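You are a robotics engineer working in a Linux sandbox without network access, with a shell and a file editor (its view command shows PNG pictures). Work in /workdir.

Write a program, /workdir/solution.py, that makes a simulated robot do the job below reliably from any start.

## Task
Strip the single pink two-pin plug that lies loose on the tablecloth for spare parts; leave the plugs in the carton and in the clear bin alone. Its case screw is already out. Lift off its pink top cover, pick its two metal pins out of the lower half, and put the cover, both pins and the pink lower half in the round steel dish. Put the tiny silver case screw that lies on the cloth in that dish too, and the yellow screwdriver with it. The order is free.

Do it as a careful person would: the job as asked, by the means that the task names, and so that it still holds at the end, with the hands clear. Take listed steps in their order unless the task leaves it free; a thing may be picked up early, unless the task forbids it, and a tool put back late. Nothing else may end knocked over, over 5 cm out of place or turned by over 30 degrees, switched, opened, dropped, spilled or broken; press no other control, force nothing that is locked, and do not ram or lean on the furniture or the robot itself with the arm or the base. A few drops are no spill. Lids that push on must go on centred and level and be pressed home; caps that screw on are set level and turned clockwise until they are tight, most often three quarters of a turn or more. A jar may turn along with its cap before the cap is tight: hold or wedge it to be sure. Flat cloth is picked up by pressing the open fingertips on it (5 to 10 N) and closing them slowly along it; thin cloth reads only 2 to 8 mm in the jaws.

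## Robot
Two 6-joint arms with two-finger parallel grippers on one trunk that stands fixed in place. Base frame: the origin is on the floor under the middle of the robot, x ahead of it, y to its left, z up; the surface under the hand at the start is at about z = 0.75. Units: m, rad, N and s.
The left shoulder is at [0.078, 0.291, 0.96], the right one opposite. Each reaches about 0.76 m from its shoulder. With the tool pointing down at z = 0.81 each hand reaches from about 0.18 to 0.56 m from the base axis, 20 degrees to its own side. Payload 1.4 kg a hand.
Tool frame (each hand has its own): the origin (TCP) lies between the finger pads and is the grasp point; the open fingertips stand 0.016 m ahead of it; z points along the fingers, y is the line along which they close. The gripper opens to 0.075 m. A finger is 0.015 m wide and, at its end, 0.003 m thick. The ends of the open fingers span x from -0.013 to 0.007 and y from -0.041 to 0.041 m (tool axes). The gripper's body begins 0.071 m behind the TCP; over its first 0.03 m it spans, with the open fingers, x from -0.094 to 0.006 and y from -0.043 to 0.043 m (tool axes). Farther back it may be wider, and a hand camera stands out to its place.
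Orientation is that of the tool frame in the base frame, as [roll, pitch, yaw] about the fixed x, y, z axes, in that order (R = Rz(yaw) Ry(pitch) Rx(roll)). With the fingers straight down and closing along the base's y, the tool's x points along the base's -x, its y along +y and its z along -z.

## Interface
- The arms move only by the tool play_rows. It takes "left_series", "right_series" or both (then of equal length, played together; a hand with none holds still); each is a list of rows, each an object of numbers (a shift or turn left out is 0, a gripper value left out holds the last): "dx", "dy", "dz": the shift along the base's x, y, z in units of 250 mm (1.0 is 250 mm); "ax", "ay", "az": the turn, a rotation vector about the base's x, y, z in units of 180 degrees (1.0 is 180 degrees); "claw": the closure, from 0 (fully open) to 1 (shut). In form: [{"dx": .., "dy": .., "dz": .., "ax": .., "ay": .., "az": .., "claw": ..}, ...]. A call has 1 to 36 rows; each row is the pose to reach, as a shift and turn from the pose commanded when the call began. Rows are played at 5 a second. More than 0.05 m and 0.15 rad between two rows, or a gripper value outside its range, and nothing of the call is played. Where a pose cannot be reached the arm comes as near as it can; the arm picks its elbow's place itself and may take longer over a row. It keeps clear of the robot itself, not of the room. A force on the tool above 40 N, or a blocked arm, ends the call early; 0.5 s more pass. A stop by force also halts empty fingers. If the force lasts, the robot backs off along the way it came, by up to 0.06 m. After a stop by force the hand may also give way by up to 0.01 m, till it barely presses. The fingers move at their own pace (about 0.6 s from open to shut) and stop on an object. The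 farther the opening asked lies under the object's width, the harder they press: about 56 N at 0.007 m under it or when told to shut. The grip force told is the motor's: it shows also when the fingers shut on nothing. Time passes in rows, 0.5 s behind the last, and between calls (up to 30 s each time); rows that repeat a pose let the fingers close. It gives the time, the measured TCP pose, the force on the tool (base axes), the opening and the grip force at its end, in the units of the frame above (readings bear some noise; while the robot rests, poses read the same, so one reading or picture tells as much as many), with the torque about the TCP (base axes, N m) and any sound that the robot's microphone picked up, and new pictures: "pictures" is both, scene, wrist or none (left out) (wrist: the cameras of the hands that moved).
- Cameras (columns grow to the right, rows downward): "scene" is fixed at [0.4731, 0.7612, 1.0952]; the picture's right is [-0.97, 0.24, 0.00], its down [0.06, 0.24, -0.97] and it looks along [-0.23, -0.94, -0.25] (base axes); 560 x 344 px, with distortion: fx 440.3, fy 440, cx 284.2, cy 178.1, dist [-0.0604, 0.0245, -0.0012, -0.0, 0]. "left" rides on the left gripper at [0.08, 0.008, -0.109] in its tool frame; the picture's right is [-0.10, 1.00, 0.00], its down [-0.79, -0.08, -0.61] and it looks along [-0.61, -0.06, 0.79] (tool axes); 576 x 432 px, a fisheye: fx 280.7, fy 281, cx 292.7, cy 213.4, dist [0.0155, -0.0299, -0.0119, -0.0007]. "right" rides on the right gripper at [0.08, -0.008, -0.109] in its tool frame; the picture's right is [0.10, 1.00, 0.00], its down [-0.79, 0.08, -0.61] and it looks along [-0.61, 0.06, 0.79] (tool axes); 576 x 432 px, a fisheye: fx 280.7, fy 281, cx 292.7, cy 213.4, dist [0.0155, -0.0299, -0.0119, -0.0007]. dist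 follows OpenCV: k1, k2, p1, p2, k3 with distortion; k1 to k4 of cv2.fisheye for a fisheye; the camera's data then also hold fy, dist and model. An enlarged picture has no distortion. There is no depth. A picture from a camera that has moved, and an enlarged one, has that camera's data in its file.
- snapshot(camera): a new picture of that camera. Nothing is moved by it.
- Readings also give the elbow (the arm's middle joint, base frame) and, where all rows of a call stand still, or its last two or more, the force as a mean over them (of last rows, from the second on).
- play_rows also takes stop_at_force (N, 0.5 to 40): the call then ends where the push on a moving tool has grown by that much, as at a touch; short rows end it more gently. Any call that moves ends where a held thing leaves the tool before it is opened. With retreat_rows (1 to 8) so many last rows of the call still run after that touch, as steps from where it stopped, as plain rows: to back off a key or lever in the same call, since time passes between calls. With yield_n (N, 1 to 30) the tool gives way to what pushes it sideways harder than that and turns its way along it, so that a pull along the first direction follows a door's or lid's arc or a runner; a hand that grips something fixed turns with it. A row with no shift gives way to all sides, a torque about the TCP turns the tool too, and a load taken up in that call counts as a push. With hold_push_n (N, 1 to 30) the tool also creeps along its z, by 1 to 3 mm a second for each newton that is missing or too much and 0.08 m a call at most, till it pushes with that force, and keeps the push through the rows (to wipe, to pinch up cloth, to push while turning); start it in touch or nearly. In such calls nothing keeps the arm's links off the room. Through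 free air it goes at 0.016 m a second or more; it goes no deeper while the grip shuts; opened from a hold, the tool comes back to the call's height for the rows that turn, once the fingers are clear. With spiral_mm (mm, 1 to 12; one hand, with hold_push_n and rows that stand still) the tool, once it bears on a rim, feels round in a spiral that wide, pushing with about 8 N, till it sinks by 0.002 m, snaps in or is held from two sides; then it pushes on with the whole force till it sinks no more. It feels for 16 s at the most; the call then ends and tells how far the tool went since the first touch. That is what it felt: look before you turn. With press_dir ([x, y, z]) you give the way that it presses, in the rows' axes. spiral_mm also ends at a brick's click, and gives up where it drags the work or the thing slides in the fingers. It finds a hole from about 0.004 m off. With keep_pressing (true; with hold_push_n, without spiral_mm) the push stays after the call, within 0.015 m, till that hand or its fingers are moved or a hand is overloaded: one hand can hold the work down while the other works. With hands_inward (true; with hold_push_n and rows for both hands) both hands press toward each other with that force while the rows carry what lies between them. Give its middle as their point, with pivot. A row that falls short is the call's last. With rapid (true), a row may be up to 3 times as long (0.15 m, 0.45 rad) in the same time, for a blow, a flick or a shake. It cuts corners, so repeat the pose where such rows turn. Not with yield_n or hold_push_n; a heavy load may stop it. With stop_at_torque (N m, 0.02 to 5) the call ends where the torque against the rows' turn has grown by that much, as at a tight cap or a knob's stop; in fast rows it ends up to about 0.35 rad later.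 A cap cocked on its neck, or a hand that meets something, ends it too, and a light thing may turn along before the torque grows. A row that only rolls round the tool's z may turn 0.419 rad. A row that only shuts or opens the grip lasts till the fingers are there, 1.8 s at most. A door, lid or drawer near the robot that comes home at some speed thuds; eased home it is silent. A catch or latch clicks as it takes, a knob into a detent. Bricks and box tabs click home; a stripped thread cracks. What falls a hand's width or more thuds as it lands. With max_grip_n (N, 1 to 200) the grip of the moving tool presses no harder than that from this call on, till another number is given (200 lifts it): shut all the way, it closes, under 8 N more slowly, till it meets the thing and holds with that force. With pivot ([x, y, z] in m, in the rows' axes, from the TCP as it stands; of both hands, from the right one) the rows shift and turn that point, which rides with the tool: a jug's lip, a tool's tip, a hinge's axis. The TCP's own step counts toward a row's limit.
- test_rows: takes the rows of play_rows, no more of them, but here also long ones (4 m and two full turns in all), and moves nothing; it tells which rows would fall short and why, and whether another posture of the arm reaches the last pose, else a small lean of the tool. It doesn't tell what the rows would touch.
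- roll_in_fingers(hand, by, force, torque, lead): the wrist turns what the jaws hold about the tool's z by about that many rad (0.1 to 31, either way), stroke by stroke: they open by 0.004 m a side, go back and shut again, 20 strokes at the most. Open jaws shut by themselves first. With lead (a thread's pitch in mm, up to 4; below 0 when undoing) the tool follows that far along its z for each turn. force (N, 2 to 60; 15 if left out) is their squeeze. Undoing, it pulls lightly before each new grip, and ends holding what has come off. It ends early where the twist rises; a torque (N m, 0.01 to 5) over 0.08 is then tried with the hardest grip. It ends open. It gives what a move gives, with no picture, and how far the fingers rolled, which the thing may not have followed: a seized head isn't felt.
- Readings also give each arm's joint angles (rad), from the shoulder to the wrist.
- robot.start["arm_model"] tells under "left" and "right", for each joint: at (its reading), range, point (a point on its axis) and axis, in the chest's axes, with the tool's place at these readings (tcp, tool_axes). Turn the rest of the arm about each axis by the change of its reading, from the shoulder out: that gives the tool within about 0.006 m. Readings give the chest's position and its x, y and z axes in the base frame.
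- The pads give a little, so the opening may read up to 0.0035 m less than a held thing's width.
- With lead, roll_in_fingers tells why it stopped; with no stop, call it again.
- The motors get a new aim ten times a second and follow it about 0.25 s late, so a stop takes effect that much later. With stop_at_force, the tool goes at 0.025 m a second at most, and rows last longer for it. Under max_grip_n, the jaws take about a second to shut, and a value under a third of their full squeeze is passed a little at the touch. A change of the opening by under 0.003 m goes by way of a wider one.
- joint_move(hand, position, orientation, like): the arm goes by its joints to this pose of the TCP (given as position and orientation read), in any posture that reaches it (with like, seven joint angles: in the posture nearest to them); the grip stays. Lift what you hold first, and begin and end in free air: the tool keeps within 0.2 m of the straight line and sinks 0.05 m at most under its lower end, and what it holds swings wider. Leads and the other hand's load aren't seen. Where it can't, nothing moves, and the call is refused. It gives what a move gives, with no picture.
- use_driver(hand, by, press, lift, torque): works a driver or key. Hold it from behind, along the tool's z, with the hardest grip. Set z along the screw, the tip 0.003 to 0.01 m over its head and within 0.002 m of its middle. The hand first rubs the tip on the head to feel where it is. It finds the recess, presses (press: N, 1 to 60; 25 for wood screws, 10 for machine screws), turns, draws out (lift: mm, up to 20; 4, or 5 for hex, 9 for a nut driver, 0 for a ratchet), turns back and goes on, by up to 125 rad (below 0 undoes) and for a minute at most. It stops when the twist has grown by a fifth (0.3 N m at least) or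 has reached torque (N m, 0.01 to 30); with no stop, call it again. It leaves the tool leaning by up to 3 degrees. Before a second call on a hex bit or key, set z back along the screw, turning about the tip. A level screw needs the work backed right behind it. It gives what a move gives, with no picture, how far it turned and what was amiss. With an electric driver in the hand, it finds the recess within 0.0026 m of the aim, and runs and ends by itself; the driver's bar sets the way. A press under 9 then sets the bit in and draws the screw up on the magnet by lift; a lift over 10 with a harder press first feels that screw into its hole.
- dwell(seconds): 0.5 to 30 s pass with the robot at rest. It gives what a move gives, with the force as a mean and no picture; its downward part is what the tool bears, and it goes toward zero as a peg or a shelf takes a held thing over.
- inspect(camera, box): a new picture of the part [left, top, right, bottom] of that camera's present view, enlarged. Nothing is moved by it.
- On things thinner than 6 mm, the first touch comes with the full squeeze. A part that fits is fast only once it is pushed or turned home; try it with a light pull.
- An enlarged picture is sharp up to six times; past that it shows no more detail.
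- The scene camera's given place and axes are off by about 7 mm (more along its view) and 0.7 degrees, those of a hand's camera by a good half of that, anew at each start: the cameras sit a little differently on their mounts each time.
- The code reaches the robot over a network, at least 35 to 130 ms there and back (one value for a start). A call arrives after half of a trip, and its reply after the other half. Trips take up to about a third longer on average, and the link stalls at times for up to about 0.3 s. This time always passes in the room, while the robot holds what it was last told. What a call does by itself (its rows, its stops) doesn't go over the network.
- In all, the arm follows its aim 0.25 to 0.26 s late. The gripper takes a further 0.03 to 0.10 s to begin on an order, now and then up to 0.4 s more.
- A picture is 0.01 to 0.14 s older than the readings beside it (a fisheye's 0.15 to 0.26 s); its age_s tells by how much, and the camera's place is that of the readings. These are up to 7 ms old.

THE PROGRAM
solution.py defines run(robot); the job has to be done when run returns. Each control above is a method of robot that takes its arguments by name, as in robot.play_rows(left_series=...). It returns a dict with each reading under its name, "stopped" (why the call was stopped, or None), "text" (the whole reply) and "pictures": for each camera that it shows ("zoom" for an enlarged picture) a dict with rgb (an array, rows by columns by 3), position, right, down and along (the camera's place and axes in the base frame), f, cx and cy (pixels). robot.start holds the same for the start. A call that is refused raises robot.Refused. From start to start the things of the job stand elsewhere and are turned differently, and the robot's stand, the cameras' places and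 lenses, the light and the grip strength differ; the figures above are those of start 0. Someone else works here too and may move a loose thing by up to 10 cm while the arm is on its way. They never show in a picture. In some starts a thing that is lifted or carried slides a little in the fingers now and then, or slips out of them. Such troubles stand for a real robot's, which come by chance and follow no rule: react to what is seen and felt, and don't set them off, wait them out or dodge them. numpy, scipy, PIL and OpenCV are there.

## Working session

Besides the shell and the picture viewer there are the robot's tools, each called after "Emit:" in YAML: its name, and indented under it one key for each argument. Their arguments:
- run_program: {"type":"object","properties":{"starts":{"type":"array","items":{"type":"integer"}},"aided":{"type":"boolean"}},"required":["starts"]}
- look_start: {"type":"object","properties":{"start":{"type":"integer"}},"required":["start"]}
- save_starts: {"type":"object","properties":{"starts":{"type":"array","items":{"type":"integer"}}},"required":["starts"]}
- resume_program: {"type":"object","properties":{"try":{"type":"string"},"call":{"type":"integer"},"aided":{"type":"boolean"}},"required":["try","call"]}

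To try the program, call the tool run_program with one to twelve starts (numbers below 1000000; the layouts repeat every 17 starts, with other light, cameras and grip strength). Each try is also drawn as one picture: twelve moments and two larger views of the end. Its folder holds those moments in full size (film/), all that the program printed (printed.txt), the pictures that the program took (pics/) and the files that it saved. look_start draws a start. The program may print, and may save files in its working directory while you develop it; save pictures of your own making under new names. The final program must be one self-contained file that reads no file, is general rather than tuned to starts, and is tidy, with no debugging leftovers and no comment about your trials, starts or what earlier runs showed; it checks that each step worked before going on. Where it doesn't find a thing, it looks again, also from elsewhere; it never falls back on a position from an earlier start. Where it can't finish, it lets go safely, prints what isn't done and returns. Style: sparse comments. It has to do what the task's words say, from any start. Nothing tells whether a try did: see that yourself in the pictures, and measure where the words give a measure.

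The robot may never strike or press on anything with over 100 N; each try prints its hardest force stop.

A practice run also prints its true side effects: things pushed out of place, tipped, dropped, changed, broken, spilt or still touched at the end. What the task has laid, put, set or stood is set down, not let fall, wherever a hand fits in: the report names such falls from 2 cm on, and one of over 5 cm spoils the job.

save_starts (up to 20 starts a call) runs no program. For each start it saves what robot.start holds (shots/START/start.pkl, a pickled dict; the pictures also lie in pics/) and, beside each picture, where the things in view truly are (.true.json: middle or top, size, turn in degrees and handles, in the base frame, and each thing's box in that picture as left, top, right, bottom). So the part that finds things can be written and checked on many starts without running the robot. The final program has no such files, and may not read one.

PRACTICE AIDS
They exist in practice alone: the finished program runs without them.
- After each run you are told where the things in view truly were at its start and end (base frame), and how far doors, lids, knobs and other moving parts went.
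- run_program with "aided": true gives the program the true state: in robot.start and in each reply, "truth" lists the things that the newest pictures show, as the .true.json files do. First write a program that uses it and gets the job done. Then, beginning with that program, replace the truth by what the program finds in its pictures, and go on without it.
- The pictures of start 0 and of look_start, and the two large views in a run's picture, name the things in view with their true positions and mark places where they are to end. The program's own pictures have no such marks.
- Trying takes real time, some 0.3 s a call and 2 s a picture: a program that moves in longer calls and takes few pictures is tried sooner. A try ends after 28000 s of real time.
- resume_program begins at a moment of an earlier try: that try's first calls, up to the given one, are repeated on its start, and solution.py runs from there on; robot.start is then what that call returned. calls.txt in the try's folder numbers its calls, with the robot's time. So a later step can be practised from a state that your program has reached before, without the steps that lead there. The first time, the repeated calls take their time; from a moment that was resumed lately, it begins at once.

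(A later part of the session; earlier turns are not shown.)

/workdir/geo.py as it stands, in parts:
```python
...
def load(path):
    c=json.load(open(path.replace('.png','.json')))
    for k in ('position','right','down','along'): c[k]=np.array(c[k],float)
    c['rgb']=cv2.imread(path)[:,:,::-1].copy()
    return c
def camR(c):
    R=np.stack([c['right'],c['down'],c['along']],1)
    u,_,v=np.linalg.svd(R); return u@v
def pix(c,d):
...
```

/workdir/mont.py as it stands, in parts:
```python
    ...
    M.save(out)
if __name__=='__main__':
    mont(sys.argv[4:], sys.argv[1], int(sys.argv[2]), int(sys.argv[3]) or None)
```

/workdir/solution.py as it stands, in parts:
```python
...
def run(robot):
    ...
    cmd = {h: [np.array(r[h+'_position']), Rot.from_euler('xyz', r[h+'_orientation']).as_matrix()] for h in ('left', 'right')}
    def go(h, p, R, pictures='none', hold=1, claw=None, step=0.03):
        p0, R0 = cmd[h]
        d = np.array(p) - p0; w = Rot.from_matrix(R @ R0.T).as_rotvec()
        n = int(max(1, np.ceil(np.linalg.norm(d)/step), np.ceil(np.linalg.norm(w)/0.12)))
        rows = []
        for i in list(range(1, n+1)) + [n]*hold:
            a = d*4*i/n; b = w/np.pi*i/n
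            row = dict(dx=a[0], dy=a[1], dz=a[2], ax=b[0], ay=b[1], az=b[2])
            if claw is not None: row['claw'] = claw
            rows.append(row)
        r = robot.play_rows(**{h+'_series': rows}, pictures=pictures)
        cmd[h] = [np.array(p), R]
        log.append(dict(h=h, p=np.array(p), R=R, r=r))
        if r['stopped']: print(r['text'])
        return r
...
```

```bash
cd /workdir; cat > an1.py <<'EOF'
import pickle, numpy as np, sys
from scipy.spatial.transform import Rotation as Rot
np.set_printoptions(precision=1, suppress=True, linewidth=200)
D=pickle.load(open(sys.argv[1],'rb'))
for i,e in enumerate(D['log'][:77]):
    r=e['r']; h=e['h']
    R=Rot.from_euler('xyz',r[h+'_orientation']).as_matrix()
    dish=[t['centre'] for t in r.get('truth') or [] if t['name']=='steel parts dish']
    print(i,h[0],r['t'],e['p']*1000,'err',(np.array(r[h+'_position'])-e['p'])*1000,np.degrees(Rot.from_matrix(R@e['R'].T).as_rotvec()),'F',r[h+'_force'],r[h+'_joint angles'] if i>16 else dish)
EOF
python3 an1.py runs/003_start0/log.pkl; python3 -c "
import pickle
D=pickle.load(open('runs/003_start0/log.pkl','rb'))
for i,e in enumerate(D['log'][77:95]): print(i+77,e['p'],[t['centre'] for t in e['r'].get('truth') or [] if t['name']=='steel parts dish'])
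print(D['log'][9]['r']['text'])"
```

```text
0 l 2.0 [250. 330. 980.] err [ 4.1  1.6 -0.3] [ 0.2  0.1 -0. ] F [4.0, -1.3, 2.3] [[0.418, -0.151, 0.771]]
1 r 3.4 [ 300. -200.  950.] err [-0.1 -1.4  1.4] [-0.   0.2 -0.2] F [2.9, 0.7, -0.1] [[0.418, -0.151, 0.771]]
2 r 5.2 [ 400. -100.  950.] err [-0.2 -2.2  2.1] [ 0.3 -0.2  0.2] F [-4.9, -3.5, -1.5] [[0.418, -0.151, 0.771]]
3 r 6.2 [ 450. -200.  950.] err [-34.   65.6   1.3] [ -0.1 -10.9  -0.4] F [-10.3, -3.1, -2.8] [[0.418, -0.151, 0.771]]
4 r 7.4 [350.  -0. 950.] err [ 35.6 -78.3  -1.2] [ -0.1 -14.8   0.2] F [-5.2, -1.8, -1.3] [[0.418, -0.151, 0.771]]
5 r 10.2 [350. -50. 880.] err [ 35.4 -75.6  -6.2] [11.7 -6.5 -0.2] F [2.7, 1.8, -0.3] [[0.418, -0.151, 0.771]]
6 r 14.0 [420. -50. 860.] err [ 35.7 -74.2  -1.8] [ -8.6 -11.2   0.4] F [-4.3, -2.6, -0.5] [[0.418, -0.151, 0.771]]
7 r 16.0 [450.   0. 840.] err [ 37.4 -78.4   0.7] [  0.2 -14.4  -0.3] F [-6.8, -3.0, -0.4] [[0.418, -0.151, 0.771]]
8 r 17.4 [500.   0. 840.] err [ 35.1 -75.3 -12.5] [  0.5 -13.1  -0.1] F [5.5, 2.6, -1.1] [[0.418, -0.151, 0.771]]
9 r 19.2 [550.  50. 840.] err [ 34.  -77.8  -2.5] [  7.1 -12.1  -0.3] F [-5.1, -3.2, 0.8] [[0.418, -0.151, 0.771]]
10 r 22.0 [420. -30. 840.] err [ 40.  -77.5  -8.6] [14.2  0.6 -0.8] F [4.7, 2.0, -1.6] [[0.418, -0.151, 0.771]]
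11 r 24.6 [300. -30. 840.] err [ 36.7 -77.9  -6.5] [  7.5 -11.2   0.4] F [4.4, 2.6, -1.0] [[0.418, -0.151, 0.771]]
12 r 26.4 [300. -30. 800.] err [ 39.7 -74.5   6. ] [  0.8 -15.    0.4] F [-1.2, -0.8, 6.4] [[0.417, -0.151, 0.772]]
13 r 29.2 [ 300. -300.  840.] err [ 36.8 -77.4  -4.4] [ -0.2 -14.6  -0.2] F [-3.0, 1.5, -0.2] [[0.415, -0.142, 0.771]]
14 r 31.2 [ 450. -300.  840.] err [ 33.4 -78.2  -2.9] [ -8.7 -11.4   0.3] F [-1.5, -0.5, 1.0] [[0.415, -0.142, 0.771]]
15 r 35.0 [ 450. -300.  840.] err [ 35.6 -78.7  -1.1] [12.  -7.1 -0.7] F [-4.4, -0.1, 0.1] [[0.415, -0.142, 0.771]]
16 r 37.6 [400. -50. 840.] err [ 36.7 -75.    1.7] [  1.  -14.9   0.4] F [-2.2, -1.9, 0.0] [[0.415, -0.142, 0.771]]
17 r 38.4 [403. -50. 840.] err [ 35.  -75.2  -0.7] [  0.8 -14.6   0.4] F [-4.7, -1.9, -0.9] [0.428, 0.585, 0.0, 1.621, 0.696, 1.662, 0.41]
18 r 39.2 [406. -50. 840.] err [ 35.3 -74.4  -1.1] [  0.9 -14.7   0.3] F [-4.0, -1.3, 0.6] [0.426, 0.595, 0.0, 1.606, 0.7, 1.662, 0.41]
19 r 40.0 [409. -50. 840.] err [ 35.  -74.2  -1.9] [  0.9 -14.7   0.2] F [-4.4, -2.7, 0.5] [0.424, 0.606, 0.0, 1.592, 0.703, 1.662, 0.41]
20 r 40.7 [412. -50. 840.] err [ 35.  -73.9  -2. ] [  0.9 -14.7   0.1] F [-6.1, -2.2, -0.9] [0.421, 0.616, 0.0, 1.576, 0.709, 1.662, 0.408]
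21 r 41.5 [415. -50. 840.] err [ 36.1 -74.1  -2. ] [  0.9 -14.8   0. ] F [-4.6, -2.5, -0.5] [0.417, 0.628, 0.0, 1.553, 0.716, 1.662, 0.407]
22 r 42.3 [418. -50. 840.] err [ 35.8 -74.5  -2.8] [  0.9 -14.7  -0.1] F [-8.2, -2.7, 0.0] [0.414, 0.639, 0.0, 1.541, 0.721, 1.66, 0.405]
23 r 43.1 [415. -50. 840.] err [ 38.7 -74.6  -2.6] [  0.7 -14.8  -0.1] F [2.9, 1.7, 0.1] [0.414, 0.637, 0.0, 1.541, 0.721, 1.662, 0.403]
24 r 43.9 [412. -50. 840.] err [ 35.8 -76.5  -6.9] [  0.4 -13.9   0. ] F [4.6, 2.5, -0.8] [0.415, 0.637, 0.0, 1.56, 0.719, 1.662, 0.405]
25 r 44.7 [409. -50. 840.] err [ 35.1 -77.3  -9.9] [  0.2 -13.4   0.1] F [4.0, 1.7, -0.5] [0.417, 0.635, 0.0, 1.574, 0.716, 1.662, 0.405]
26 r 45.4 [406. -50. 840.] err [ 35.9 -78.2  -9. ] [  0.2 -13.4   0.2] F [8.9, 4.3, -3.0] [0.417, 0.625, 0.0, 1.59, 0.712, 1.662, 0.405]
27 r 46.2 [403. -50. 840.] err [ 34.7 -78.9  -8.3] [  0.2 -13.3   0.2] F [5.8, 2.7, -0.3] [0.419, 0.611, 0.0, 1.609, 0.707, 1.662, 0.407]
28 r 47.0 [400. -50. 840.] err [ 34.5 -78.8  -8.6] [  0.2 -13.3   0.2] F [0.4, -0.2, -0.4] [0.422, 0.602, 0.0, 1.625, 0.702, 1.662, 0.408]
29 r 47.8 [397. -50. 840.] err [ 35.2 -77.9  -8.6] [  0.2 -13.3   0.2] F [4.3, 2.2, 0.3] [0.426, 0.595, 0.0, 1.635, 0.696, 1.662, 0.412]
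30 r 48.6 [394. -50. 840.] err [ 34.8 -77.9  -7.4] [  0.3 -13.3   0.3] F [6.0, 2.0, -1.3] [0.429, 0.581, 0.0, 1.653, 0.693, 1.662, 0.415]
31 r 49.4 [391. -50. 840.] err [ 34.4 -78.   -7.9] [  0.4 -13.2   0.4] F [4.1, 1.1, -1.1] [0.433, 0.572, 0.0, 1.669, 0.686, 1.662, 0.417]
32 r 50.2 [388. -50. 840.] err [ 34.9 -78.1  -7.7] [  0.4 -13.3   0.4] F [5.1, 1.6, -1.0] [0.435, 0.564, 0.0, 1.682, 0.681, 1.662, 0.421]
33 r 51.0 [391. -50. 840.] err [ 32.2 -78.4  -7.9] [  0.4 -13.2   0.4] F [-1.2, -0.6, -0.9] [0.435, 0.565, 0.0, 1.682, 0.682, 1.662, 0.419]
34 r 51.7 [394. -50. 840.] err [ 32.9 -77.2  -5.4] [  0.6 -13.8   0.2] F [-2.6, -1.1, 0.6] [0.433, 0.565, 0.0, 1.67, 0.682, 1.662, 0.419]
35 r 52.5 [397. -50. 840.] err [ 35.2 -75.7  -2.1] [  0.9 -14.5   0. ] F [-8.2, -3.5, 0.1] [0.431, 0.569, 0.0, 1.653, 0.684, 1.662, 0.419]
36 r 53.3 [400. -50. 840.] err [ 35.1 -74.8  -1.2] [  1.  -14.6   0. ] F [-8.4, -3.3, 0.0] [0.429, 0.576, 0.0, 1.637, 0.689, 1.662, 0.419]
37 r 54.1 [400. -47. 840.] err [ 35.1 -76.6  -0.3] [  1.  -14.6   0.2] F [-4.1, -2.3, -0.3] [0.433, 0.576, 0.0, 1.632, 0.695, 1.662, 0.421]
38 r 54.9 [400. -44. 840.] err [ 36.2 -78.1  -1. ] [  1.  -14.6   0.2] F [-4.3, -3.9, 0.5] [0.436, 0.583, 0.0, 1.625, 0.695, 1.662, 0.422]
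39 r 55.6 [400. -41. 840.] err [ 36.5 -76.4  -1. ] [  1.  -14.6   0.2] F [-5.2, -3.4, -0.3] [0.445, 0.592, 0.0, 1.609, 0.703, 1.663, 0.429]
40 r 56.4 [400. -38. 840.] err [ 37.2 -77.   -2. ] [  1.  -14.5   0.2] F [-4.1, -2.5, 0.7] [0.449, 0.6, 0.0, 1.599, 0.705, 1.663, 0.435]
41 r 57.3 [400. -35. 840.] err [ 36.2 -77.6  -2.5] [  1.  -14.4   0.2] F [-5.8, -3.4, 0.0] [0.454, 0.604, 0.0, 1.597, 0.707, 1.665, 0.44]
42 r 58.0 [400. -32. 840.] err [ 37.5 -77.1  -2.6] [  1.  -14.5   0.2] F [-6.9, -4.6, 0.2] [0.461, 0.611, 0.0, 1.585, 0.71, 1.667, 0.445]
43 r 58.8 [400. -35. 840.] err [ 37.9 -75.3  -2.2] [  1.  -14.5   0.1] F [-1.4, 0.3, 0.7] [0.459, 0.611, 0.0, 1.585, 0.71, 1.667, 0.445]
44 r 59.6 [400. -38. 840.] err [ 35.9 -74.8  -4.6] [  0.8 -14.1   0.1] F [2.8, 2.3, 1.0] [0.456, 0.611, 0.0, 1.593, 0.71, 1.667, 0.443]
45 r 60.4 [400. -41. 840.] err [ 35.6 -75.3  -5.8] [  0.6 -13.8  -0.1] F [2.4, 2.2, 0.5] [0.449, 0.611, 0.0, 1.599, 0.71, 1.667, 0.44]
46 r 61.2 [400. -44. 840.] err [ 35.1 -75.5  -7.6] [  0.4 -13.6  -0. ] F [1.0, 1.2, -0.7] [0.443, 0.611, 0.0, 1.606, 0.707, 1.665, 0.435]
47 r 62.0 [400. -47. 840.] err [ 34.2 -75.1  -8.8] [  0.3 -13.4  -0.1] F [4.7, 3.3, -0.9] [0.438, 0.609, 0.0, 1.614, 0.703, 1.665, 0.429]
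48 r 62.7 [400. -50. 840.] err [ 34.3 -75.2  -9.6] [  0.2 -13.4  -0.1] F [4.0, 2.5, 0.0] [0.431, 0.606, 0.0, 1.621, 0.7, 1.665, 0.422]
49 r 63.5 [400. -53. 840.] err [ 33.6 -75.7  -9.3] [  0.1 -13.4  -0.1] F [4.4, 3.1, -0.9] [0.426, 0.599, 0.0, 1.632, 0.696, 1.665, 0.417]
50 r 64.3 [400. -56. 840.] err [ 34.4 -76.7  -9.6] [  0.  -13.5  -0.1] F [3.3, 2.9, -0.2] [0.415, 0.595, 0.0, 1.641, 0.689, 1.665, 0.408]
51 r 65.1 [400. -59. 840.] err [ 34.2 -77.1  -9. ] [  0.  -13.5  -0.1] F [0.9, 2.3, 0.6] [0.408, 0.588, 0.0, 1.649, 0.688, 1.665, 0.401]
52 r 65.9 [400. -62. 840.] err [ 34.1 -77.2  -8.9] [ -0.1 -13.6  -0.1] F [3.8, 2.7, -0.2] [0.403, 0.585, 0.0, 1.656, 0.684, 1.665, 0.394]
53 r 66.7 [400. -59. 840.] err [ 33.6 -78.7  -9. ] [ -0.1 -13.5   0. ] F [2.5, 0.0, -0.8] [0.407, 0.585, 0.0, 1.656, 0.684, 1.665, 0.396]
54 r 67.4 [400. -56. 840.] err [ 33.  -80.3  -8.9] [ -0.1 -13.6   0.2] F [-0.5, -1.4, -1.1] [0.41, 0.585, 0.0, 1.655, 0.684, 1.665, 0.398]
55 r 68.2 [400. -53. 840.] err [ 34.1 -79.5  -7.4] [  0.1 -13.9   0.2] F [-2.1, -0.8, -1.3] [0.417, 0.585, 0.0, 1.648, 0.686, 1.665, 0.403]
56 r 69.0 [400. -50. 840.] err [ 35.1 -79.3  -5.8] [  0.4 -14.2   0.1] F [-2.4, -1.0, -0.9] [0.422, 0.585, 0.0, 1.641, 0.686, 1.665, 0.408]
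57 r 69.8 [400. -50. 843.] err [ 34.5 -79.5  -7.7] [  0.3 -14.    0.2] F [-1.6, -1.7, -1.2] [0.422, 0.585, 0.0, 1.637, 0.695, 1.665, 0.408]
58 r 70.5 [400. -50. 846.] err [ 34.9 -79.4  -8.5] [  0.2 -13.9   0.2] F [0.0, -0.3, -1.4] [0.422, 0.585, 0.0, 1.628, 0.705, 1.665, 0.408]
59 r 71.3 [400. -50. 849.] err [ 36.2 -78.9  -8.7] [  0.2 -13.9   0.2] F [-3.5, -2.5, -2.0] [0.422, 0.585, 0.0, 1.614, 0.719, 1.665, 0.408]
60 r 72.1 [400. -50. 852.] err [ 34.6 -79.7 -11.2] [  0.1 -13.5   0.2] F [-0.8, -0.5, -1.8] [0.422, 0.585, 0.0, 1.613, 0.728, 1.665, 0.408]
61 r 72.9 [400. -50. 855.] err [ 35.  -78.8 -11.4] [  0.1 -13.5   0.2] F [1.2, 0.3, -1.2] [0.424, 0.583, 0.0, 1.604, 0.738, 1.665, 0.41]
62 r 73.7 [400. -50. 858.] err [ 34.3 -79.1 -12.5] [  0.1 -13.3   0.2] F [0.2, -1.3, -2.0] [0.424, 0.581, 0.0, 1.6, 0.749, 1.665, 0.41]
63 r 74.5 [400. -50. 855.] err [ 34.4 -78.5  -9.7] [  0.1 -13.4   0.2] F [1.4, -0.4, -1.0] [0.426, 0.581, 0.0, 1.6, 0.747, 1.665, 0.41]
64 r 75.2 [400. -50. 852.] err [ 36.2 -77.9  -6.8] [  0.2 -13.8   0.2] F [5.0, 2.2, -0.6] [0.424, 0.581, 0.0, 1.6, 0.74, 1.665, 0.41]
65 r 76.0 [400. -50. 849.] err [ 36.8 -77.4  -5. ] [  0.3 -14.    0.2] F [2.9, 0.0, 0.3] [0.426, 0.581, 0.0, 1.606, 0.73, 1.665, 0.412]
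66 r 76.8 [400. -50. 846.] err [ 36.4 -77.6  -3.4] [  0.4 -14.1   0.1] F [2.7, 0.2, 0.0] [0.426, 0.581, 0.0, 1.613, 0.721, 1.665, 0.412]
67 r 77.6 [400. -50. 843.] err [ 36.9 -77.3  -1.5] [  0.5 -14.3   0.2] F [1.5, 0.7, 0.9] [0.426, 0.581, 0.0, 1.616, 0.712, 1.665, 0.412]
68 r 78.4 [400. -50. 840.] err [ 37.6 -77.2   0.2] [  0.6 -14.5   0.2] F [-0.5, -0.2, 2.8] [0.424, 0.581, 0.0, 1.623, 0.702, 1.665, 0.412]
69 r 79.2 [400. -50. 837.] err [ 37.8 -77.2   1.1] [  0.6 -14.7   0.1] F [-3.7, -1.3, 2.3] [0.424, 0.583, 0.0, 1.63, 0.689, 1.665, 0.412]
70 r 79.9 [400. -50. 834.] err [ 37.8 -76.6   1.7] [  0.7 -14.8   0.2] F [0.6, -0.8, 1.4] [0.426, 0.586, 0.0, 1.634, 0.682, 1.665, 0.412]
71 r 80.7 [400. -50. 831.] err [ 38.  -77.    1.8] [  0.7 -14.7   0.1] F [-0.5, -0.2, 1.9] [0.424, 0.59, 0.0, 1.639, 0.674, 1.665, 0.412]
72 r 81.5 [400. -50. 828.] err [ 37.6 -76.9   2. ] [  0.7 -14.7   0.1] F [0.1, -0.8, 1.6] [0.426, 0.593, 0.0, 1.644, 0.663, 1.665, 0.412]
73 r 82.3 [400. -50. 831.] err [ 37.6 -77.1  -0.8] [  0.7 -14.7   0.1] F [-0.1, -0.1, -0.4] [0.424, 0.593, 0.0, 1.644, 0.663, 1.665, 0.412]
74 r 83.0 [400. -50. 834.] err [ 36.2 -77.6  -3.8] [  0.5 -14.4   0.2] F [-2.5, -1.8, -0.3] [0.426, 0.593, 0.0, 1.644, 0.67, 1.665, 0.412]
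75 r 83.8 [400. -50. 837.] err [ 35.1 -78.2  -5.9] [  0.4 -14.1   0.1] F [-1.6, -1.2, -1.0] [0.426, 0.593, 0.0, 1.642, 0.677, 1.665, 0.412]
76 r 84.6 [400. -50. 840.] err [ 35.  -78.3  -7.9] [  0.3 -13.9   0.1] F [-1.1, -1.6, -2.0] [0.424, 0.593, 0.0, 1.637, 0.686, 1.665, 0.412]
77 [ 0.25 -0.33  0.98] [[0.415, -0.142, 0.771]]
78 [0.3  0.2  0.95] [[0.415, -0.142, 0.771]]
79 [0.4  0.1  0.95] [[0.415, -0.142, 0.771]]
80 [0.45 0.2  0.95] [[0.415, -0.142, 0.771]]
81 [0.35 0.   0.95] [[0.415, -0.142, 0.771]]
82 [0.35 0.05 0.88] [[0.415, -0.142, 0.771]]
83 [0.42 0.05 0.86] [[0.415, -0.142, 0.771]]
84 [0.45 0.   0.84] [[0.415, -0.142, 0.771]]
85 [0.5  0.   0.84] [[0.415, -0.142, 0.771]]
86 [ 0.55 -0.05  0.84] [[0.415, -0.142, 0.771]]
87 [0.42 0.03 0.84] [[0.415, -0.142, 0.771]]
88 [0.3  0.03 0.84] [[0.415, -0.142, 0.771]]
89 [0.3  0.03 0.8 ] [[0.415, -0.142, 0.771]]
90 [0.3  0.3  0.84] [[0.415, -0.142, 0.771]]
91 [0.45 0.3  0.84] [[0.415, -0.142, 0.771]]
92 [0.45 0.3  0.84] [[0.415, -0.142, 0.771]]
93 [0.4  0.05 0.84] [[0.415, -0.142, 0.771]]
94 [0.403 0.05  0.84 ] [[0.415, -0.142, 0.771]]
t: 19.2
left_position: [0.2536, 0.3317, 0.9794]
left_orientation: [3.138, -0.002, -3.14]
left_force: [3.0, -0.6, 1.3]
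left_wrist_torque: [0.06, 0.03, 0.05]
left_gripper_width: 0.0752
left_grip_force: 0.0
left_joint angles: [-0.131, -0.122, 0.0, 1.943, 1.323, 1.574, -0.129]
left_elbow: [0.0476, 0.3019, 1.2227]
right_position: [0.584, -0.0278, 0.8375]
right_orientation: [3.138, 0.768, -2.625]
right_force: [-5.1, -3.2, 0.8]
right_wrist_torque: [-0.06, 0.07, -0.04]
right_gripper_width: 0.0749
right_grip_force: 0.0
right_joint angles: [0.471, 0.86, 0.0, 1.321, 0.192, 1.536, -0.033]
right_elbow: [0.2553, -0.1985, 1.1301]
right joints allow a turn about the tool's z of: [2.094, -1.92]
chest position: [-0.0002, 0.0, 0.9602]
chest axes: [[1.0, 0.0, 0.0], [0.0, 1.0, 0.0], [0.0, 0.0, 1.0]]
```

```bash
cd /workdir; cat > kin.py <<'EOF'
import numpy as np
from scipy.spatial.transform import Rotation as Rot
J=[0,1,3,4,5,6]
def rot(a,t):
    K=np.array([[0,-a[2],a[1]],[a[2],0,-a[0]],[-a[1],a[0],0]])
    return np.eye(3)+np.sin(t)*K+(1-np.cos(t))*K@K
class Kin:
    def __init__(s,start,h):
        m=start['arm_model'][h]; C=np.array(start['chest axes']).T; c=np.array(start['chest position'])
        s.q0=np.array(m['at'])[J]; s.pt=np.array(m['point'])[J]@C.T+c; s.ax=np.array(m['axis'])[J]@C.T
        s.ax/=np.linalg.norm(s.ax,axis=1)[:,None]
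        s.p=C@m['tcp']+c; s.R=Rot.from_matrix(C@np.array(m['tool_axes']).T).as_matrix(); s.lim=np.array(m['range'])[J]
    def fk(s,q,full=False):
        R=np.eye(3); t=np.zeros(3); P=[];A=[]
        for i in range(6):
            P.append(R@s.pt[i]+t); A.append(R@s.ax[i])
            Q=rot(s.ax[i],q[i]-s.q0[i]); t=t+R@(s.pt[i]-Q@s.pt[i]); R=R@Q
        if full: return R@s.p+t,R@s.R,np.array(P),np.array(A)
        return R@s.p+t,R@s.R
    def ik(s,p,R,q):
        q=np.array(q,float)
        for _ in range(30):
            p1,R1,P,A=s.fk(q,True)
            e=np.r_[p-p1,Rot.from_matrix(R@R1.T).as_rotvec()]
            if np.abs(e).max()<1e-7: break
            Jm=np.vstack([np.cross(A,p1-P).T,A.T])
            q+=np.linalg.solve(Jm.T@Jm+1e-6*np.eye(6),Jm.T@e)
        return q
EOF
cat > an2.py <<'EOF'
import pickle, sys
from kin import *
np.set_printoptions(precision=1, suppress=True, linewidth=200)
D=pickle.load(open(sys.argv[1],'rb'))
K={h:Kin(D['start'],h) for h in ('left','right')}
for i,e in list(enumerate(D['log']))[77:]:
    r=e['r']; h=e['h']
    R=Rot.from_euler('xyz',r[h+'_orientation']).as_matrix(); q=np.array(r[h+'_joint angles'])[J]
    p1,R1=K[h].fk(q)
    qc=K[h].ik(e['p'],e['R'],q)
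    if i<130: print(i,h[0],'fk',(p1-r[h+'_position'])*1000,np.degrees(Rot.from_matrix(R1@R.T).as_rotvec()),'err',(np.array(r[h+'_position'])-e['p'])*1000,'q-qc',(q-qc)*1000)
EOF
python3 an2.py runs/003_start0/log.pkl | head -8;  cat > an3.py <<'EOF'
import pickle, sys
from kin import *
import matplotlib
EOF
python3 -c "import matplotlib" ; cat > an3.py <<'EOF'
import pickle, sys
from kin import *
np.set_printoptions(precision=0, suppress=True, linewidth=200)
D=pickle.load(open(sys.argv[1],'rb'))
K={h:Kin(D['start'],h) for h in ('left','right')}
L=D['log']
for a,b in ((16,77),(93,154)):
    h=L[a]['h']; k=K[h]
    def pose(e): return np.array(e['r'][h+'_position']),Rot.from_euler('xyz',e['r'][h+'_orientation']).as_matrix()
    E=L[a:b]
    dp=np.mean([pose(e)[0]-e['p'] for e in E],0); dR=Rot.from_matrix([pose(e)[1]@e['R'].T for e in E]).mean().as_matrix()
    print(h,dp*1000)
    prev=None
    for e in E[:22] if a==16 else E[:22]+E[40:]:
        q=np.array(e['r'][h+'_joint angles'])[J]
        qc=k.ik(e['p']+dp,dR@e['R'],q)
        if prev is not None: print('dqc',(qc-prev[0])*1000,'dq',(q-prev[1])*1000,'q-qc',(q-qc)*1000)
        prev=qc,q
EOF
python3 an3.py runs/003_start3/log.pkl
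```

```text
77 r fk [-0.1 -0.1  0.2] [-0. -0. -0.] err [ 38.  -77.1  -7.3] q-qc [-308.8   12.9    1.4 -230.8 -102.9 -291.6]
78 l fk [-0.4  0.   0. ] [-0.   0.1  0. ] err [-1.8 -0.2  0.7] q-qc [-1.1 -4.7  3.3  4.8 -6.9  0.6]
79 l fk [-0.2 -0.2  0. ] [-0.  -0.  -0.1] err [-1.2  1.6  2.9] q-qc [ -4.7 -18.6  18.2  -8.2  -8.9  -5. ]
80 l fk [ 0.2 -0.4 -0.4] [-0.   0.  -0.1] err [-33.2 -66.5   1. ] q-qc [ 177.1 -366.2  587.1 -423.9   27.4  183.7]
81 l fk [-0.1 -0.1  0.4] [ 0.  -0.1  0. ] err [44.  84.3 -2.3] q-qc [  -156.4 -12829.9  25482.4 -12872.5    163.8   -130.9]
82 l fk [-0.5  0.2 -0.3] [ 0.1  0.2 -0. ] err [38.2 85.9 -8.1] q-qc [-281.1 -254.9  408.4 -350.1 -139.9 -267.2]
83 l fk [-0.4 -0.   0.1] [ 0.   0.1 -0. ] err [39.2 82.   0.4] q-qc [-119.5 -134.6  206.3 -207.3  214.2 -142.9]
84 l fk [ 0.1 -0.5  0.4] [-0.  -0.   0.1] err [40.6 88.4  2.1] q-qc [-148.4 -796.6 1537.9 -980.8  111.1 -154.7]
right [ 23. -54.  -3.]
dqc [ -3.   9. -15.   5.  -1.  -3.] dq [ -3.  12. -18.   9.   0.  -2.] q-qc [-1. -9.  6. -9. -4. -4.]
dqc [ -3.   9. -15.   6.  -1.  -3.] dq [  0.   9. -17.   5.   0.   0.] q-qc [  2. -10.   5.  -9.  -3.  -1.]
dqc [ -3.   9. -16.   6.  -1.  -3.] dq [ -4.   7. -14.   5.   0.   0.] q-qc [  2. -12.   6. -10.  -2.   3.]
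dqc [ -3.  10. -16.   6.  -1.  -3.] dq [ -1.   8. -16.   7.   0.  -2.] q-qc [  4. -14.   6.  -9.  -1.   4.]
dqc [ -3.  10. -16.   6.  -1.  -3.] dq [  0.  11. -16.   9.   0.   0.] q-qc [  7. -12.   6.  -6.  -1.   7.]
dqc [ -3.  10. -16.   6.  -1.  -3.] dq [ -6.  12. -22.   7.   0.  -5.] q-qc [  4. -10.  -0.  -5.   0.   5.]
dqc [  3. -10.  16.  -6.   1.   3.] dq [-1. -2.  7.  0.  0.  0.] q-qc [ 0. -2. -9.  1. -1.  2.]
dqc [  3. -10.  16.  -6.   1.   3.] dq [ 3.  0. 17. -2.  0.  0.] q-qc [-0.  7. -8.  5. -1. -1.]
dqc [  3. -10.  16.  -6.   1.   3.] dq [ 2. -1.  9. -3.  0.  0.] q-qc [ -1.  16. -15.   8.  -2.  -4.]
dqc [ 3. -9. 16. -6.  1.  3.] dq [  0. -11.  22.  -7.   0.   4.] q-qc [-5. 14. -8.  7. -3. -4.]
dqc [ 3. -9. 15. -6.  1.  3.] dq [ 5. -5.  9. -4.  0.  3.] q-qc [ -3.  19. -15.   8.  -4.  -4.]
dqc [ 3. -9. 15. -5.  1.  3.] dq [  4. -11.  19.  -8.   0.   4.] q-qc [ -3.  17. -11.   6.  -4.  -3.]
dqc [ 3. -9. 15. -5.  1.  3.] dq [  3. -14.  20.  -7.   0.   3.] q-qc [-3. 12. -6.  4. -5. -4.]
dqc [ 3. -9. 15. -5.  1.  3.] dq [ 5. -8. 15. -6.  2.  4.] q-qc [-2. 14. -6.  3. -4. -3.]
dqc [ 4. -9. 15. -5.  1.  3.] dq [ 2. -7. 13. -3.  0.  3.] q-qc [-3. 16. -7.  5. -5. -4.]
dqc [ 4. -9. 14. -5.  1.  4.] dq [  4. -11.  10.  -2.   0.   2.] q-qc [ -3.  14. -12.   9.  -5.  -5.]
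dqc [ -4.   9. -14.   5.  -1.  -4.] dq [0. 0. 0. 0. 0. 0.] q-qc [ 1.  5.  3.  3. -5. -2.]
dqc [ -4.   9. -15.   5.  -1.  -3.] dq [-2.  2. -3.  0.  0.  0.] q-qc [ 2. -2. 14. -2. -4.  2.]
dqc [ -3.   9. -15.   5.  -1.  -3.] dq [ -4.   2. -20.   4.   0.   0.] q-qc [  2. -10.   9.  -3.  -3.   5.]
dqc [ -3.   9. -15.   5.  -1.  -3.] dq [ -1.   3. -12.   1.   0.  -4.] q-qc [  4. -16.  12.  -7.  -2.   5.]
dqc [ 6.  5. -9.  4.  1.  6.] dq [  3.   7. -10.   4.   0.   2.] q-qc [  1. -14.  11.  -7.  -4.   0.]
left [40. 85. -5.]
dqc [ -3.  10. -16.   6.  -1.  -3.] dq [ -3.  11. -14.   5.   0.  -2.] q-qc [ -2. -16.  22. -17.  -2.  -5.]
dqc [ -3.  10. -16.   6.  -1.  -3.] dq [ -2.  10. -19.   9.   0.   0.] q-qc [ -1. -15.  19. -14.  -1.  -2.]
dqc [ -3.  10. -16.   6.  -1.  -3.] dq [  0.  13. -16.   3.   0.   0.] q-qc [  2. -12.  19. -18.  -1.   0.]
dqc [ -3.  10. -16.   6.  -1.  -3.] dq [ -2.  12. -26.  11.   0.   0.] q-qc [  2. -10.  10. -13.  -0.   3.]
dqc [ -3.  10. -17.   6.  -1.  -3.] dq [ -2.  12. -21.  10.   0.  -1.] q-qc [ 3. -8.  6. -9.  0.  5.]
dqc [ -3.  10. -17.   7.  -1.  -3.] dq [ -3.   7. -16.   9.   0.  -4.] q-qc [  3. -11.   6.  -7.   1.   3.]
dqc [  3. -10.  17.  -7.   1.   3.] dq [ 2. -2.  2.  2.  0.  0.] q-qc [ 2. -3. -8.  2.  0.  1.]
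dqc [  3. -10.  17.  -6.   1.   3.] dq [ 1.  0. 26. -6.  0.  2.] q-qc [ 0.  7.  1.  2. -0.  0.]
dqc [  3. -10.  16.  -6.   1.   3.] dq [ 0. -3.  9. -1.  0.  0.] q-qc [-2. 14. -7.  7. -1. -3.]
dqc [  3. -10.  16.  -6.   1.   3.] dq [  2. -11.  21.  -9.   0.   0.] q-qc [-3. 13. -2.  5. -1. -5.]
dqc [  3. -10.  16.  -6.   1.   3.] dq [  4. -14.  17.  -5.   0.   3.] q-qc [-2.  8. -1.  6. -2. -5.]
dqc [  3. -10.  16.  -6.   1.   3.] dq [ 3. -7. 13. -7.  0.  4.] q-qc [-2. 11. -4.  5. -3. -4.]
dqc [  3. -10.  16.  -6.   1.   3.] dq [ 2. -5. 10. -4.  0.  2.] q-qc [ -3.  16. -10.   6.  -3.  -5.]
dqc [  3. -10.  16.  -6.   1.   3.] dq [  3. -10.  12.  -2.   0.   3.] q-qc [ -3.  15. -13.  10.  -4.  -4.]
dqc [  3. -10.  15.  -6.   1.   3.] dq [ 2. -6. 13. -5.  1.  2.] q-qc [ -3.  19. -15.  11.  -4.  -5.]
dqc [ 3. -9. 15. -5.  1.  3.] dq [  4. -14.  19.  -5.   0.   3.] q-qc [ -2.  14. -12.  11.  -4.  -5.]
dqc [ -3.   9. -15.   5.  -1.  -3.] dq [0. 0. 0. 0. 0. 0.] q-qc [ 1.  5.  4.  6. -4. -2.]
dqc [ -3.  10. -15.   6.  -1.  -3.] dq [ -6.   2. -11.   0.   0.  -1.] q-qc [-3. -3.  8.  0. -3. -0.]
dqc [ -3.  10. -16.   6.  -1.  -3.] dq [  0.   0. -17.   2.   0.   0.] q-qc [  0. -12.   6.  -4.  -2.   2.]
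dqc [ -3.  10. -16.   6.  -1.  -3.] dq [ -1.  11. -14.   1.   0.  -2.] q-qc [  2. -11.   8.  -8.  -2.   3.]
dqc [-7. -4.  7. -3. -2. -7.] dq [-9.  0.  0.  0.  0. -7.] q-qc [-0. -7.  1. -5. -0.  3.]
dqc [ 7.  4. -7.  3.  2.  7.] dq [ 10.  19. -18.  14.   4.   9.] q-qc [  3.   8. -10.   6.   2.   5.]
dqc [-0. -5. -6. 10. -0. -0.] dq [0. 0. 0. 0. 0. 0.] q-qc [ 3. 13. -4. -5.  2.  5.]
dqc [-0. -4. -6. 10. -0. -0.] dq [ 0. -2.  0. 11.  0.  0.] q-qc [ 3. 15.  1. -4.  2.  5.]
dqc [-0. -4. -6. 10.  0. -0.] dq [-1. -2. -7. 12.  0. -2.] q-qc [ 2. 17.  0. -2.  2.  3.]
dqc [ 0. -4. -6. 10.  0.  0.] dq [ 0. -5. -3.  7.  0.  0.] q-qc [ 2. 17.  3. -5.  2.  3.]
dqc [ 0. -4. -6. 10.  0.  0.] dq [ 0. -5. -5. 11.  0.  0.] q-qc [ 2. 16.  4. -4.  2.  3.]
dqc [-0. -4. -6. 10. -0. -0.] dq [ 0. -4. -6.  8.  0.  0.] q-qc [ 2. 16.  5. -7.  2.  3.]
dqc [  0.   4.   6. -10.   0.   0.] dq [1. 0. 0. 0. 0. 0.] q-qc [ 3. 12. -2.  4.  2.  3.]
dqc [  0.   4.   6. -10.   0.   0.] dq [-1.  0.  0. -8.  0.  0.] q-qc [ 2.  8. -8.  6.  2.  3.]
dqc [  0.   4.   6. -10.   0.   0.] dq [  0.   0.   7. -11.   0.   0.] q-qc [ 2.  3. -7.  5.  2.  3.]
dqc [ -0.   4.   6. -10.  -0.  -0.] dq [ 0.  0.  7. -9.  0.  0.] q-qc [ 2. -1. -6.  6.  2.  3.]
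dqc [ -0.   4.   6. -10.   0.  -0.] dq [ 0.  2.  6. -8.  0.  0.] q-qc [ 2. -3. -5.  8.  2.  3.]
dqc [ -0.   5.   6. -10.  -0.  -0.] dq [  0.   0.   3. -11.   0.   0.] q-qc [ 2. -8. -8.  8.  2.  3.]
dqc [  0.   5.   5. -10.  -0.   0.] dq [ 0.  2.  4. -9.  0.  0.] q-qc [  2. -11.  -9.   9.   2.   3.]
dqc [ -0.   5.   5. -10.  -0.  -0.] dq [ 0.  5.  3. -8.  0.  0.] q-qc [  2. -10. -11.  11.   2.   3.]
dqc [ -0.   5.   5. -10.  -0.  -0.] dq [ 0.  5.  2. -6.  0.  0.] q-qc [  2. -10. -15.  14.   2.   3.]
dqc [  0.   5.   5. -10.   0.   0.] dq [  0.   4.   9. -14.   0.   0.] q-qc [  2. -11. -11.  10.   2.   3.]
dqc [ 0. -5. -5. 10.  0.  0.] dq [ 0. -2. -2.  2.  0.  0.] q-qc [ 2. -8. -8.  2.  2.  3.]
dqc [ 0. -5. -5. 10.  0.  0.] dq [0. 0. 0. 7. 0. 0.] q-qc [ 2. -3. -2. -0.  2.  3.]
dqc [-0. -5. -5. 10.  0.  0.] dq [ 0.  0. -2.  9.  0.  0.] q-qc [ 2.  1.  1. -1.  2.  3.]
dqc [-0. -5. -5. 10.  0. -0.] dq [ 0.  0. -5. 10.  0.  0.] q-qc [ 2.  6.  1. -1.  2.  3.]Traceback (most recent call last):
  File "<string>", line 1, in <module>
    import matplotlib
ModuleNotFoundError: No module named 'matplotlib'
```

```bash
cd /workdir; cat > slam.py <<'EOF'
import numpy as np, cv2, pickle, sys, time
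from scipy.spatial.transform import Rotation as Rot
from scipy.optimize import least_squares
from geo import pix, camR
Z=0.75
def rays(c,u):
    u=np.asarray(u,float)
    a=(u[...,0]-c['cx'])/c['f']; b=(u[...,1]-c['cy'])/c.get('fy',c['f'])
    if c.get('model')=='fisheye':
        td=np.hypot(a,b)+1e-12; k=c['dist']; th=td.copy()
        for _ in range(8):
            t2=th*th
            th=th-(th*(1+t2*(k[0]+t2*(k[1]+t2*(k[2]+t2*k[3]))))-td)/(1+t2*(3*k[0]+t2*(5*k[1]+t2*(7*k[2]+t2*9*k[3]))))
        s=np.sin(th)/td
        return np.stack([a*s,b*s,np.cos(th)],-1)
    d=np.stack([a,b,np.ones_like(a)],-1)
    return d/np.linalg.norm(d,axis=-1,keepdims=True)
RES=0.0015
XS=np.arange(0.0,0.85,RES); YS=np.arange(-0.7,0.75,RES)
GRID=np.stack(list(np.meshgrid(XS,YS,indexing='ij'))+[np.full((len(XS),len(YS)),Z)],-1).astype(np.float32)
class View:
    def __init__(s,c,hand=None):
        s.c=c; s.R0=camR(c); s.t0=np.array(c['position']); s.R=s.R0.copy(); s.t=s.t0.copy(); s.hand=hand
        rgb=c['rgb'].astype(np.float32)
        s.gray=np.sqrt(rgb.mean(2)+4)
        m=np.full(s.gray.shape,255,np.uint8)
        if hand:
            poly=np.array([[215,160],[238,160],[232,290],[350,300],[350,170],[380,170],[480,290],[470,432],[110,432],[105,285]])
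            if hand=='left': poly=np.array([[205,170],[235,170],[232,300],[345,290],[345,160],[372,160],[470,285],[470,432],[105,432],[105,290]])
            cv2.fillPoly(m,[poly.astype(np.int32)],0); m[290:]=0
        s.ok=m
    def proj(s,P): return pix(s.c,(P-s.t)@s.R)
    def ground(s,u,z=Z):
        d=rays(s.c,u)@s.R.T
        return s.t+d*((z-s.t[2])/d[...,2])[...,None]
    def ortho(s):
        d=(GRID-s.t.astype(np.float32))@s.R.astype(np.float32)
        u=pix(s.c,d).astype(np.float32)
        g=cv2.remap(s.gray,u[...,0],u[...,1],cv2.INTER_LINEAR)
        m=cv2.remap(s.ok,u[...,0],u[...,1],cv2.INTER_NEAREST)>0
        r2=(d*d).sum(-1); gsd=r2/(s.t[2]-Z)/s.c['f']
        m&=(gsd<0.0035)&(d[...,2]>0.45*np.sqrt(r2))
        mf=m.astype(np.float32)
        bl=lambda a,k: cv2.GaussianBlur(a*mf,(0,0),k)/(cv2.GaussianBlur(mf,(0,0),k)+1e-3)
        f=bl(g,1.0)-bl(g,6)
        f=f/np.sqrt(bl(f*f,14)+0.02)
        s.f=np.clip(f,-2.5,2.5)*mf; s.w=mf/gsd**2*1e-6; s.m=m
def match(f,m,F,M,half,search,step,thr):
    out=[]
    ok=cv2.erode(m.astype(np.uint8),np.ones((2*half+1,2*half+1),np.uint8))
    OK=cv2.blur(M.astype(np.float32),(2*half+1,2*half+1))
    b=half+search
    for i in range(b,f.shape[0]-b,step):
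        for j in range(b,f.shape[1]-b,step):
            if not ok[i,j] or OK[i,j]<(0.99 if search<8 else 0.6): continue
            c=cv2.matchTemplate(F[i-b:i+b+1,j-b:j+b+1],f[i-half:i+half+1,j-half:j+half+1],cv2.TM_CCOEFF_NORMED)
            _,v,_,(x,y)=cv2.minMaxLoc(c)
            if v<thr or min(x,y)==0 or max(x,y)==2*search: continue
            sub=lambda a,b,c: 0.5*(a-c)/(a-2*b+c-1e-9)
            out.append([i,j,i+y-search+sub(*c[y-1:y+2,x]),j+x-search+sub(*c[y,x-1:x+2]),v])
    o=np.array(out).reshape(-1,5)
    P=lambda a: np.c_[XS[0]+a[:,0]*RES,YS[0]+a[:,1]*RES,np.full(len(a),Z)]
    return P(o[:,:2]),P(o[:,2:4]),o[:,4]
def register(v,F,M):
    for half,search,step,thr,tol in ((22,32,12,0.5,0.006),(18,7,14,0.6,0.002),(14,3,14,0.7,0.001)):
        v.ortho()
        A,B,sc=match(v.f,v.m,F,M,half,search,step,thr)
        if len(A)<6: return len(A),-1
        inl=np.ones(len(A),bool)
        if search>10:
            H,inl=cv2.estimateAffine2D(A[:,:2]*1000,B[:,:2]*1000,ransacReprojThreshold=6); inl=inl.ravel()>0
        d=rays(v.c,v.proj(A[inl])); B=B[inl]; R,t=v.R,v.t
        def res(x):
            e=d@(Rot.from_rotvec(x[:3]).as_matrix()@R).T; c=t+x[3:]
            return np.r_[((c+e*((Z-c[2])/e[:,2])[:,None]-B)[:,:2]/tol).ravel(),x[:3]/0.05,x[3:]/0.015]
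        s=least_squares(res,np.zeros(6),loss='soft_l1'); x=s.x
        v.R=Rot.from_rotvec(x[:3]).as_matrix()@R; v.t=t+x[3:]
    v.ortho()
    return len(B),np.median(np.abs(s.fun[:-6]))*tol*1000
if __name__=='__main__':
    D=pickle.load(open(sys.argv[1]+'/log.pkl','rb'))
    V=[]
    for h in ('right','left'):
        v=View(D['start']['pictures'][h],h); v.r=D['start']; V.append(v)
    for e in D['log']:
        if e['r'].get('pictures'):
            v=View(e['r']['pictures'][e['h']],e['h']); v.r=e['r']; V.append(v)
    V[0].ortho(); S=V[0].f*V[0].w; W=V[0].w.copy(); good=[V[0]]; last={}
    for v in V[1:]:
        t0=time.time()
        if v.hand in last:
            l=last[v.hand]; v.R=l.R@l.R0.T@v.R0; v.t=v.t0+l.t-l.t0
        n,e=register(v,(S/(W+1e-9)).astype(np.float32),W>0)
        print(v.hand,n,round(e,2),np.round((v.t-v.t0)*1000,1),np.round(np.degrees(Rot.from_matrix(v.R@v.R0.T).as_rotvec()),2),round(time.time()-t0,1))
        if n>20 and e<0.7: S+=v.f*v.w; W+=v.w; good.append(v); last[v.hand]=v
    cv2.imwrite('pics/a.png',np.clip(S/(W+1e-9)*50+100,0,255)[::-1,::-1])
    pairs=[]
    for i,a in enumerate(good):
        for j,b in enumerate(good[:i]):
            A,B,sc=match(a.f,a.m,b.f,b.m,14,3,28,0.8)
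            if len(A)>3: pairs.append((i,j,rays(a.c,a.proj(A)),rays(b.c,b.proj(B))))
    for v in good: v.f=v.w=v.m=v.gray=v.ok=None
    pickle.dump(([v.__dict__ for v in good],pairs,D['start']),open(sys.argv[1]+'/slam.pkl','wb'))
EOF
python3 slam.py runs/003_start3
```

```text
left 177 0.43 [ 11.8  -5.7 -14.1] [-2.13 -1.79 -3.73] 1.2
right 366 0.29 [-10.3  -4.8   1.1] [-0.08 -0.66  0.19] 1.2
right 337 0.71 [ -0.4 -13.7  -6.9] [0.09 0.1  0.16] 1.1
right 349 0.86 [ -3.1 -13.8  -8.1] [-0.   -0.06  0.27] 1.3
right 322 0.51 [ -5.9 -10.6 -10.8] [ 0.52 -1.45  0.25] 1.2
right 156 0.82 [-10.6  -9.8  -7.2] [ 0.82 -2.47  0.24] 1.3
right 168 0.67 [-18.5 -22.8  -4.5] [ 0.22 -1.52  0.91] 1.4
right 191 0.49 [-12.4 -24.4  -8. ] [-0.26 -2.26  0.31] 1.3
right 160 0.3 [-13.9 -26.6  -4.8] [-1.09 -2.18  0.38] 1.3
right 111 0.36 [-12.4 -26.7  -2.2] [-1.63 -4.39 -0.37] 1.2
right 129 0.51 [-16.5 -16.   -9.3] [ 1.83 -3.91  0.03] 1.3
right 124 0.39 [-12.4  -6.8  -6. ] [ 0.32 -2.76 -0.08] 1.2
right 102 0.12 [-12.9  -9.2  -4.1] [-0.02 -2.14 -0.04] 1.1
right 151 0.39 [-30.4 -19.    3.4] [-2.14 -1.95  0.3 ] 1.0
right 187 0.47 [-36.9 -29.3  -0. ] [-1.69 -2.06  1.4 ] 0.9
right 151 0.92 [-33.2 -25.3  -3.3] [-0.65 -4.91  0.72] 0.8
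right 164 0.37 [-15.2 -18.8  -5.6] [-0.37 -2.35  0.33] 1.0
left 378 0.25 [ 16.5  -7.8 -15.6] [-1.98 -2.01 -3.76] 1.0
left 369 0.44 [  8.2 -15.9 -11.5] [-1.62 -1.4  -3.28] 1.2
left 387 0.34 [  9.1 -19.1 -14.1] [-1.53 -1.77 -3.32] 1.3
left 415 0.25 [  8.1 -15.9 -12.3] [-1.53 -1.39 -3.34] 1.2
left 180 0.36 [ 10.4 -30.3  -9. ] [-1.4  -1.34 -3.93] 1.0
left 262 0.29 [  0.8 -17.6  -3.7] [-1.25 -1.44 -3.78] 1.0
left 206 0.19 [  4.6 -23.9  -4.8] [-1.13 -1.19 -3.28] 1.0
left 172 0.18 [  1.8 -26.2  -1.4] [-1.17 -0.67 -3.6 ] 0.8
left 132 0.29 [ -1.8 -35.    1.5] [-0.89 -0.85 -3.6 ] 0.8
left 161 0.41 [  2.4 -38.4  -5.5] [-1.02 -1.01 -3.56] 1.1
left 185 0.17 [ 12.6 -18.6  -7.2] [-1.49 -1.44 -3.84] 1.0
left 133 0.11 [ 10.5 -12.8  -4.3] [-1.3  -1.48 -3.91] 0.9
left 168 0.27 [ 30.4 -24.9 -11.4] [-1.22 -2.42 -3.89] 1.0
left 156 0.26 [ 16.3 -28.5  -6.3] [-1.24 -1.96 -3.19] 1.0
left 140 0.44 [ 20.9 -48.9  -7.2] [-0.73 -1.71 -3.37] 1.0
left 192 0.17 [  9.2 -20.8  -5.2] [-1.37 -1.54 -3.57] 1.1[ WARN:0@38.062] global loadsave.cpp:1063 imwrite_ Unsupported depth image for selected encoder is fallbacked to CV_8U.
```

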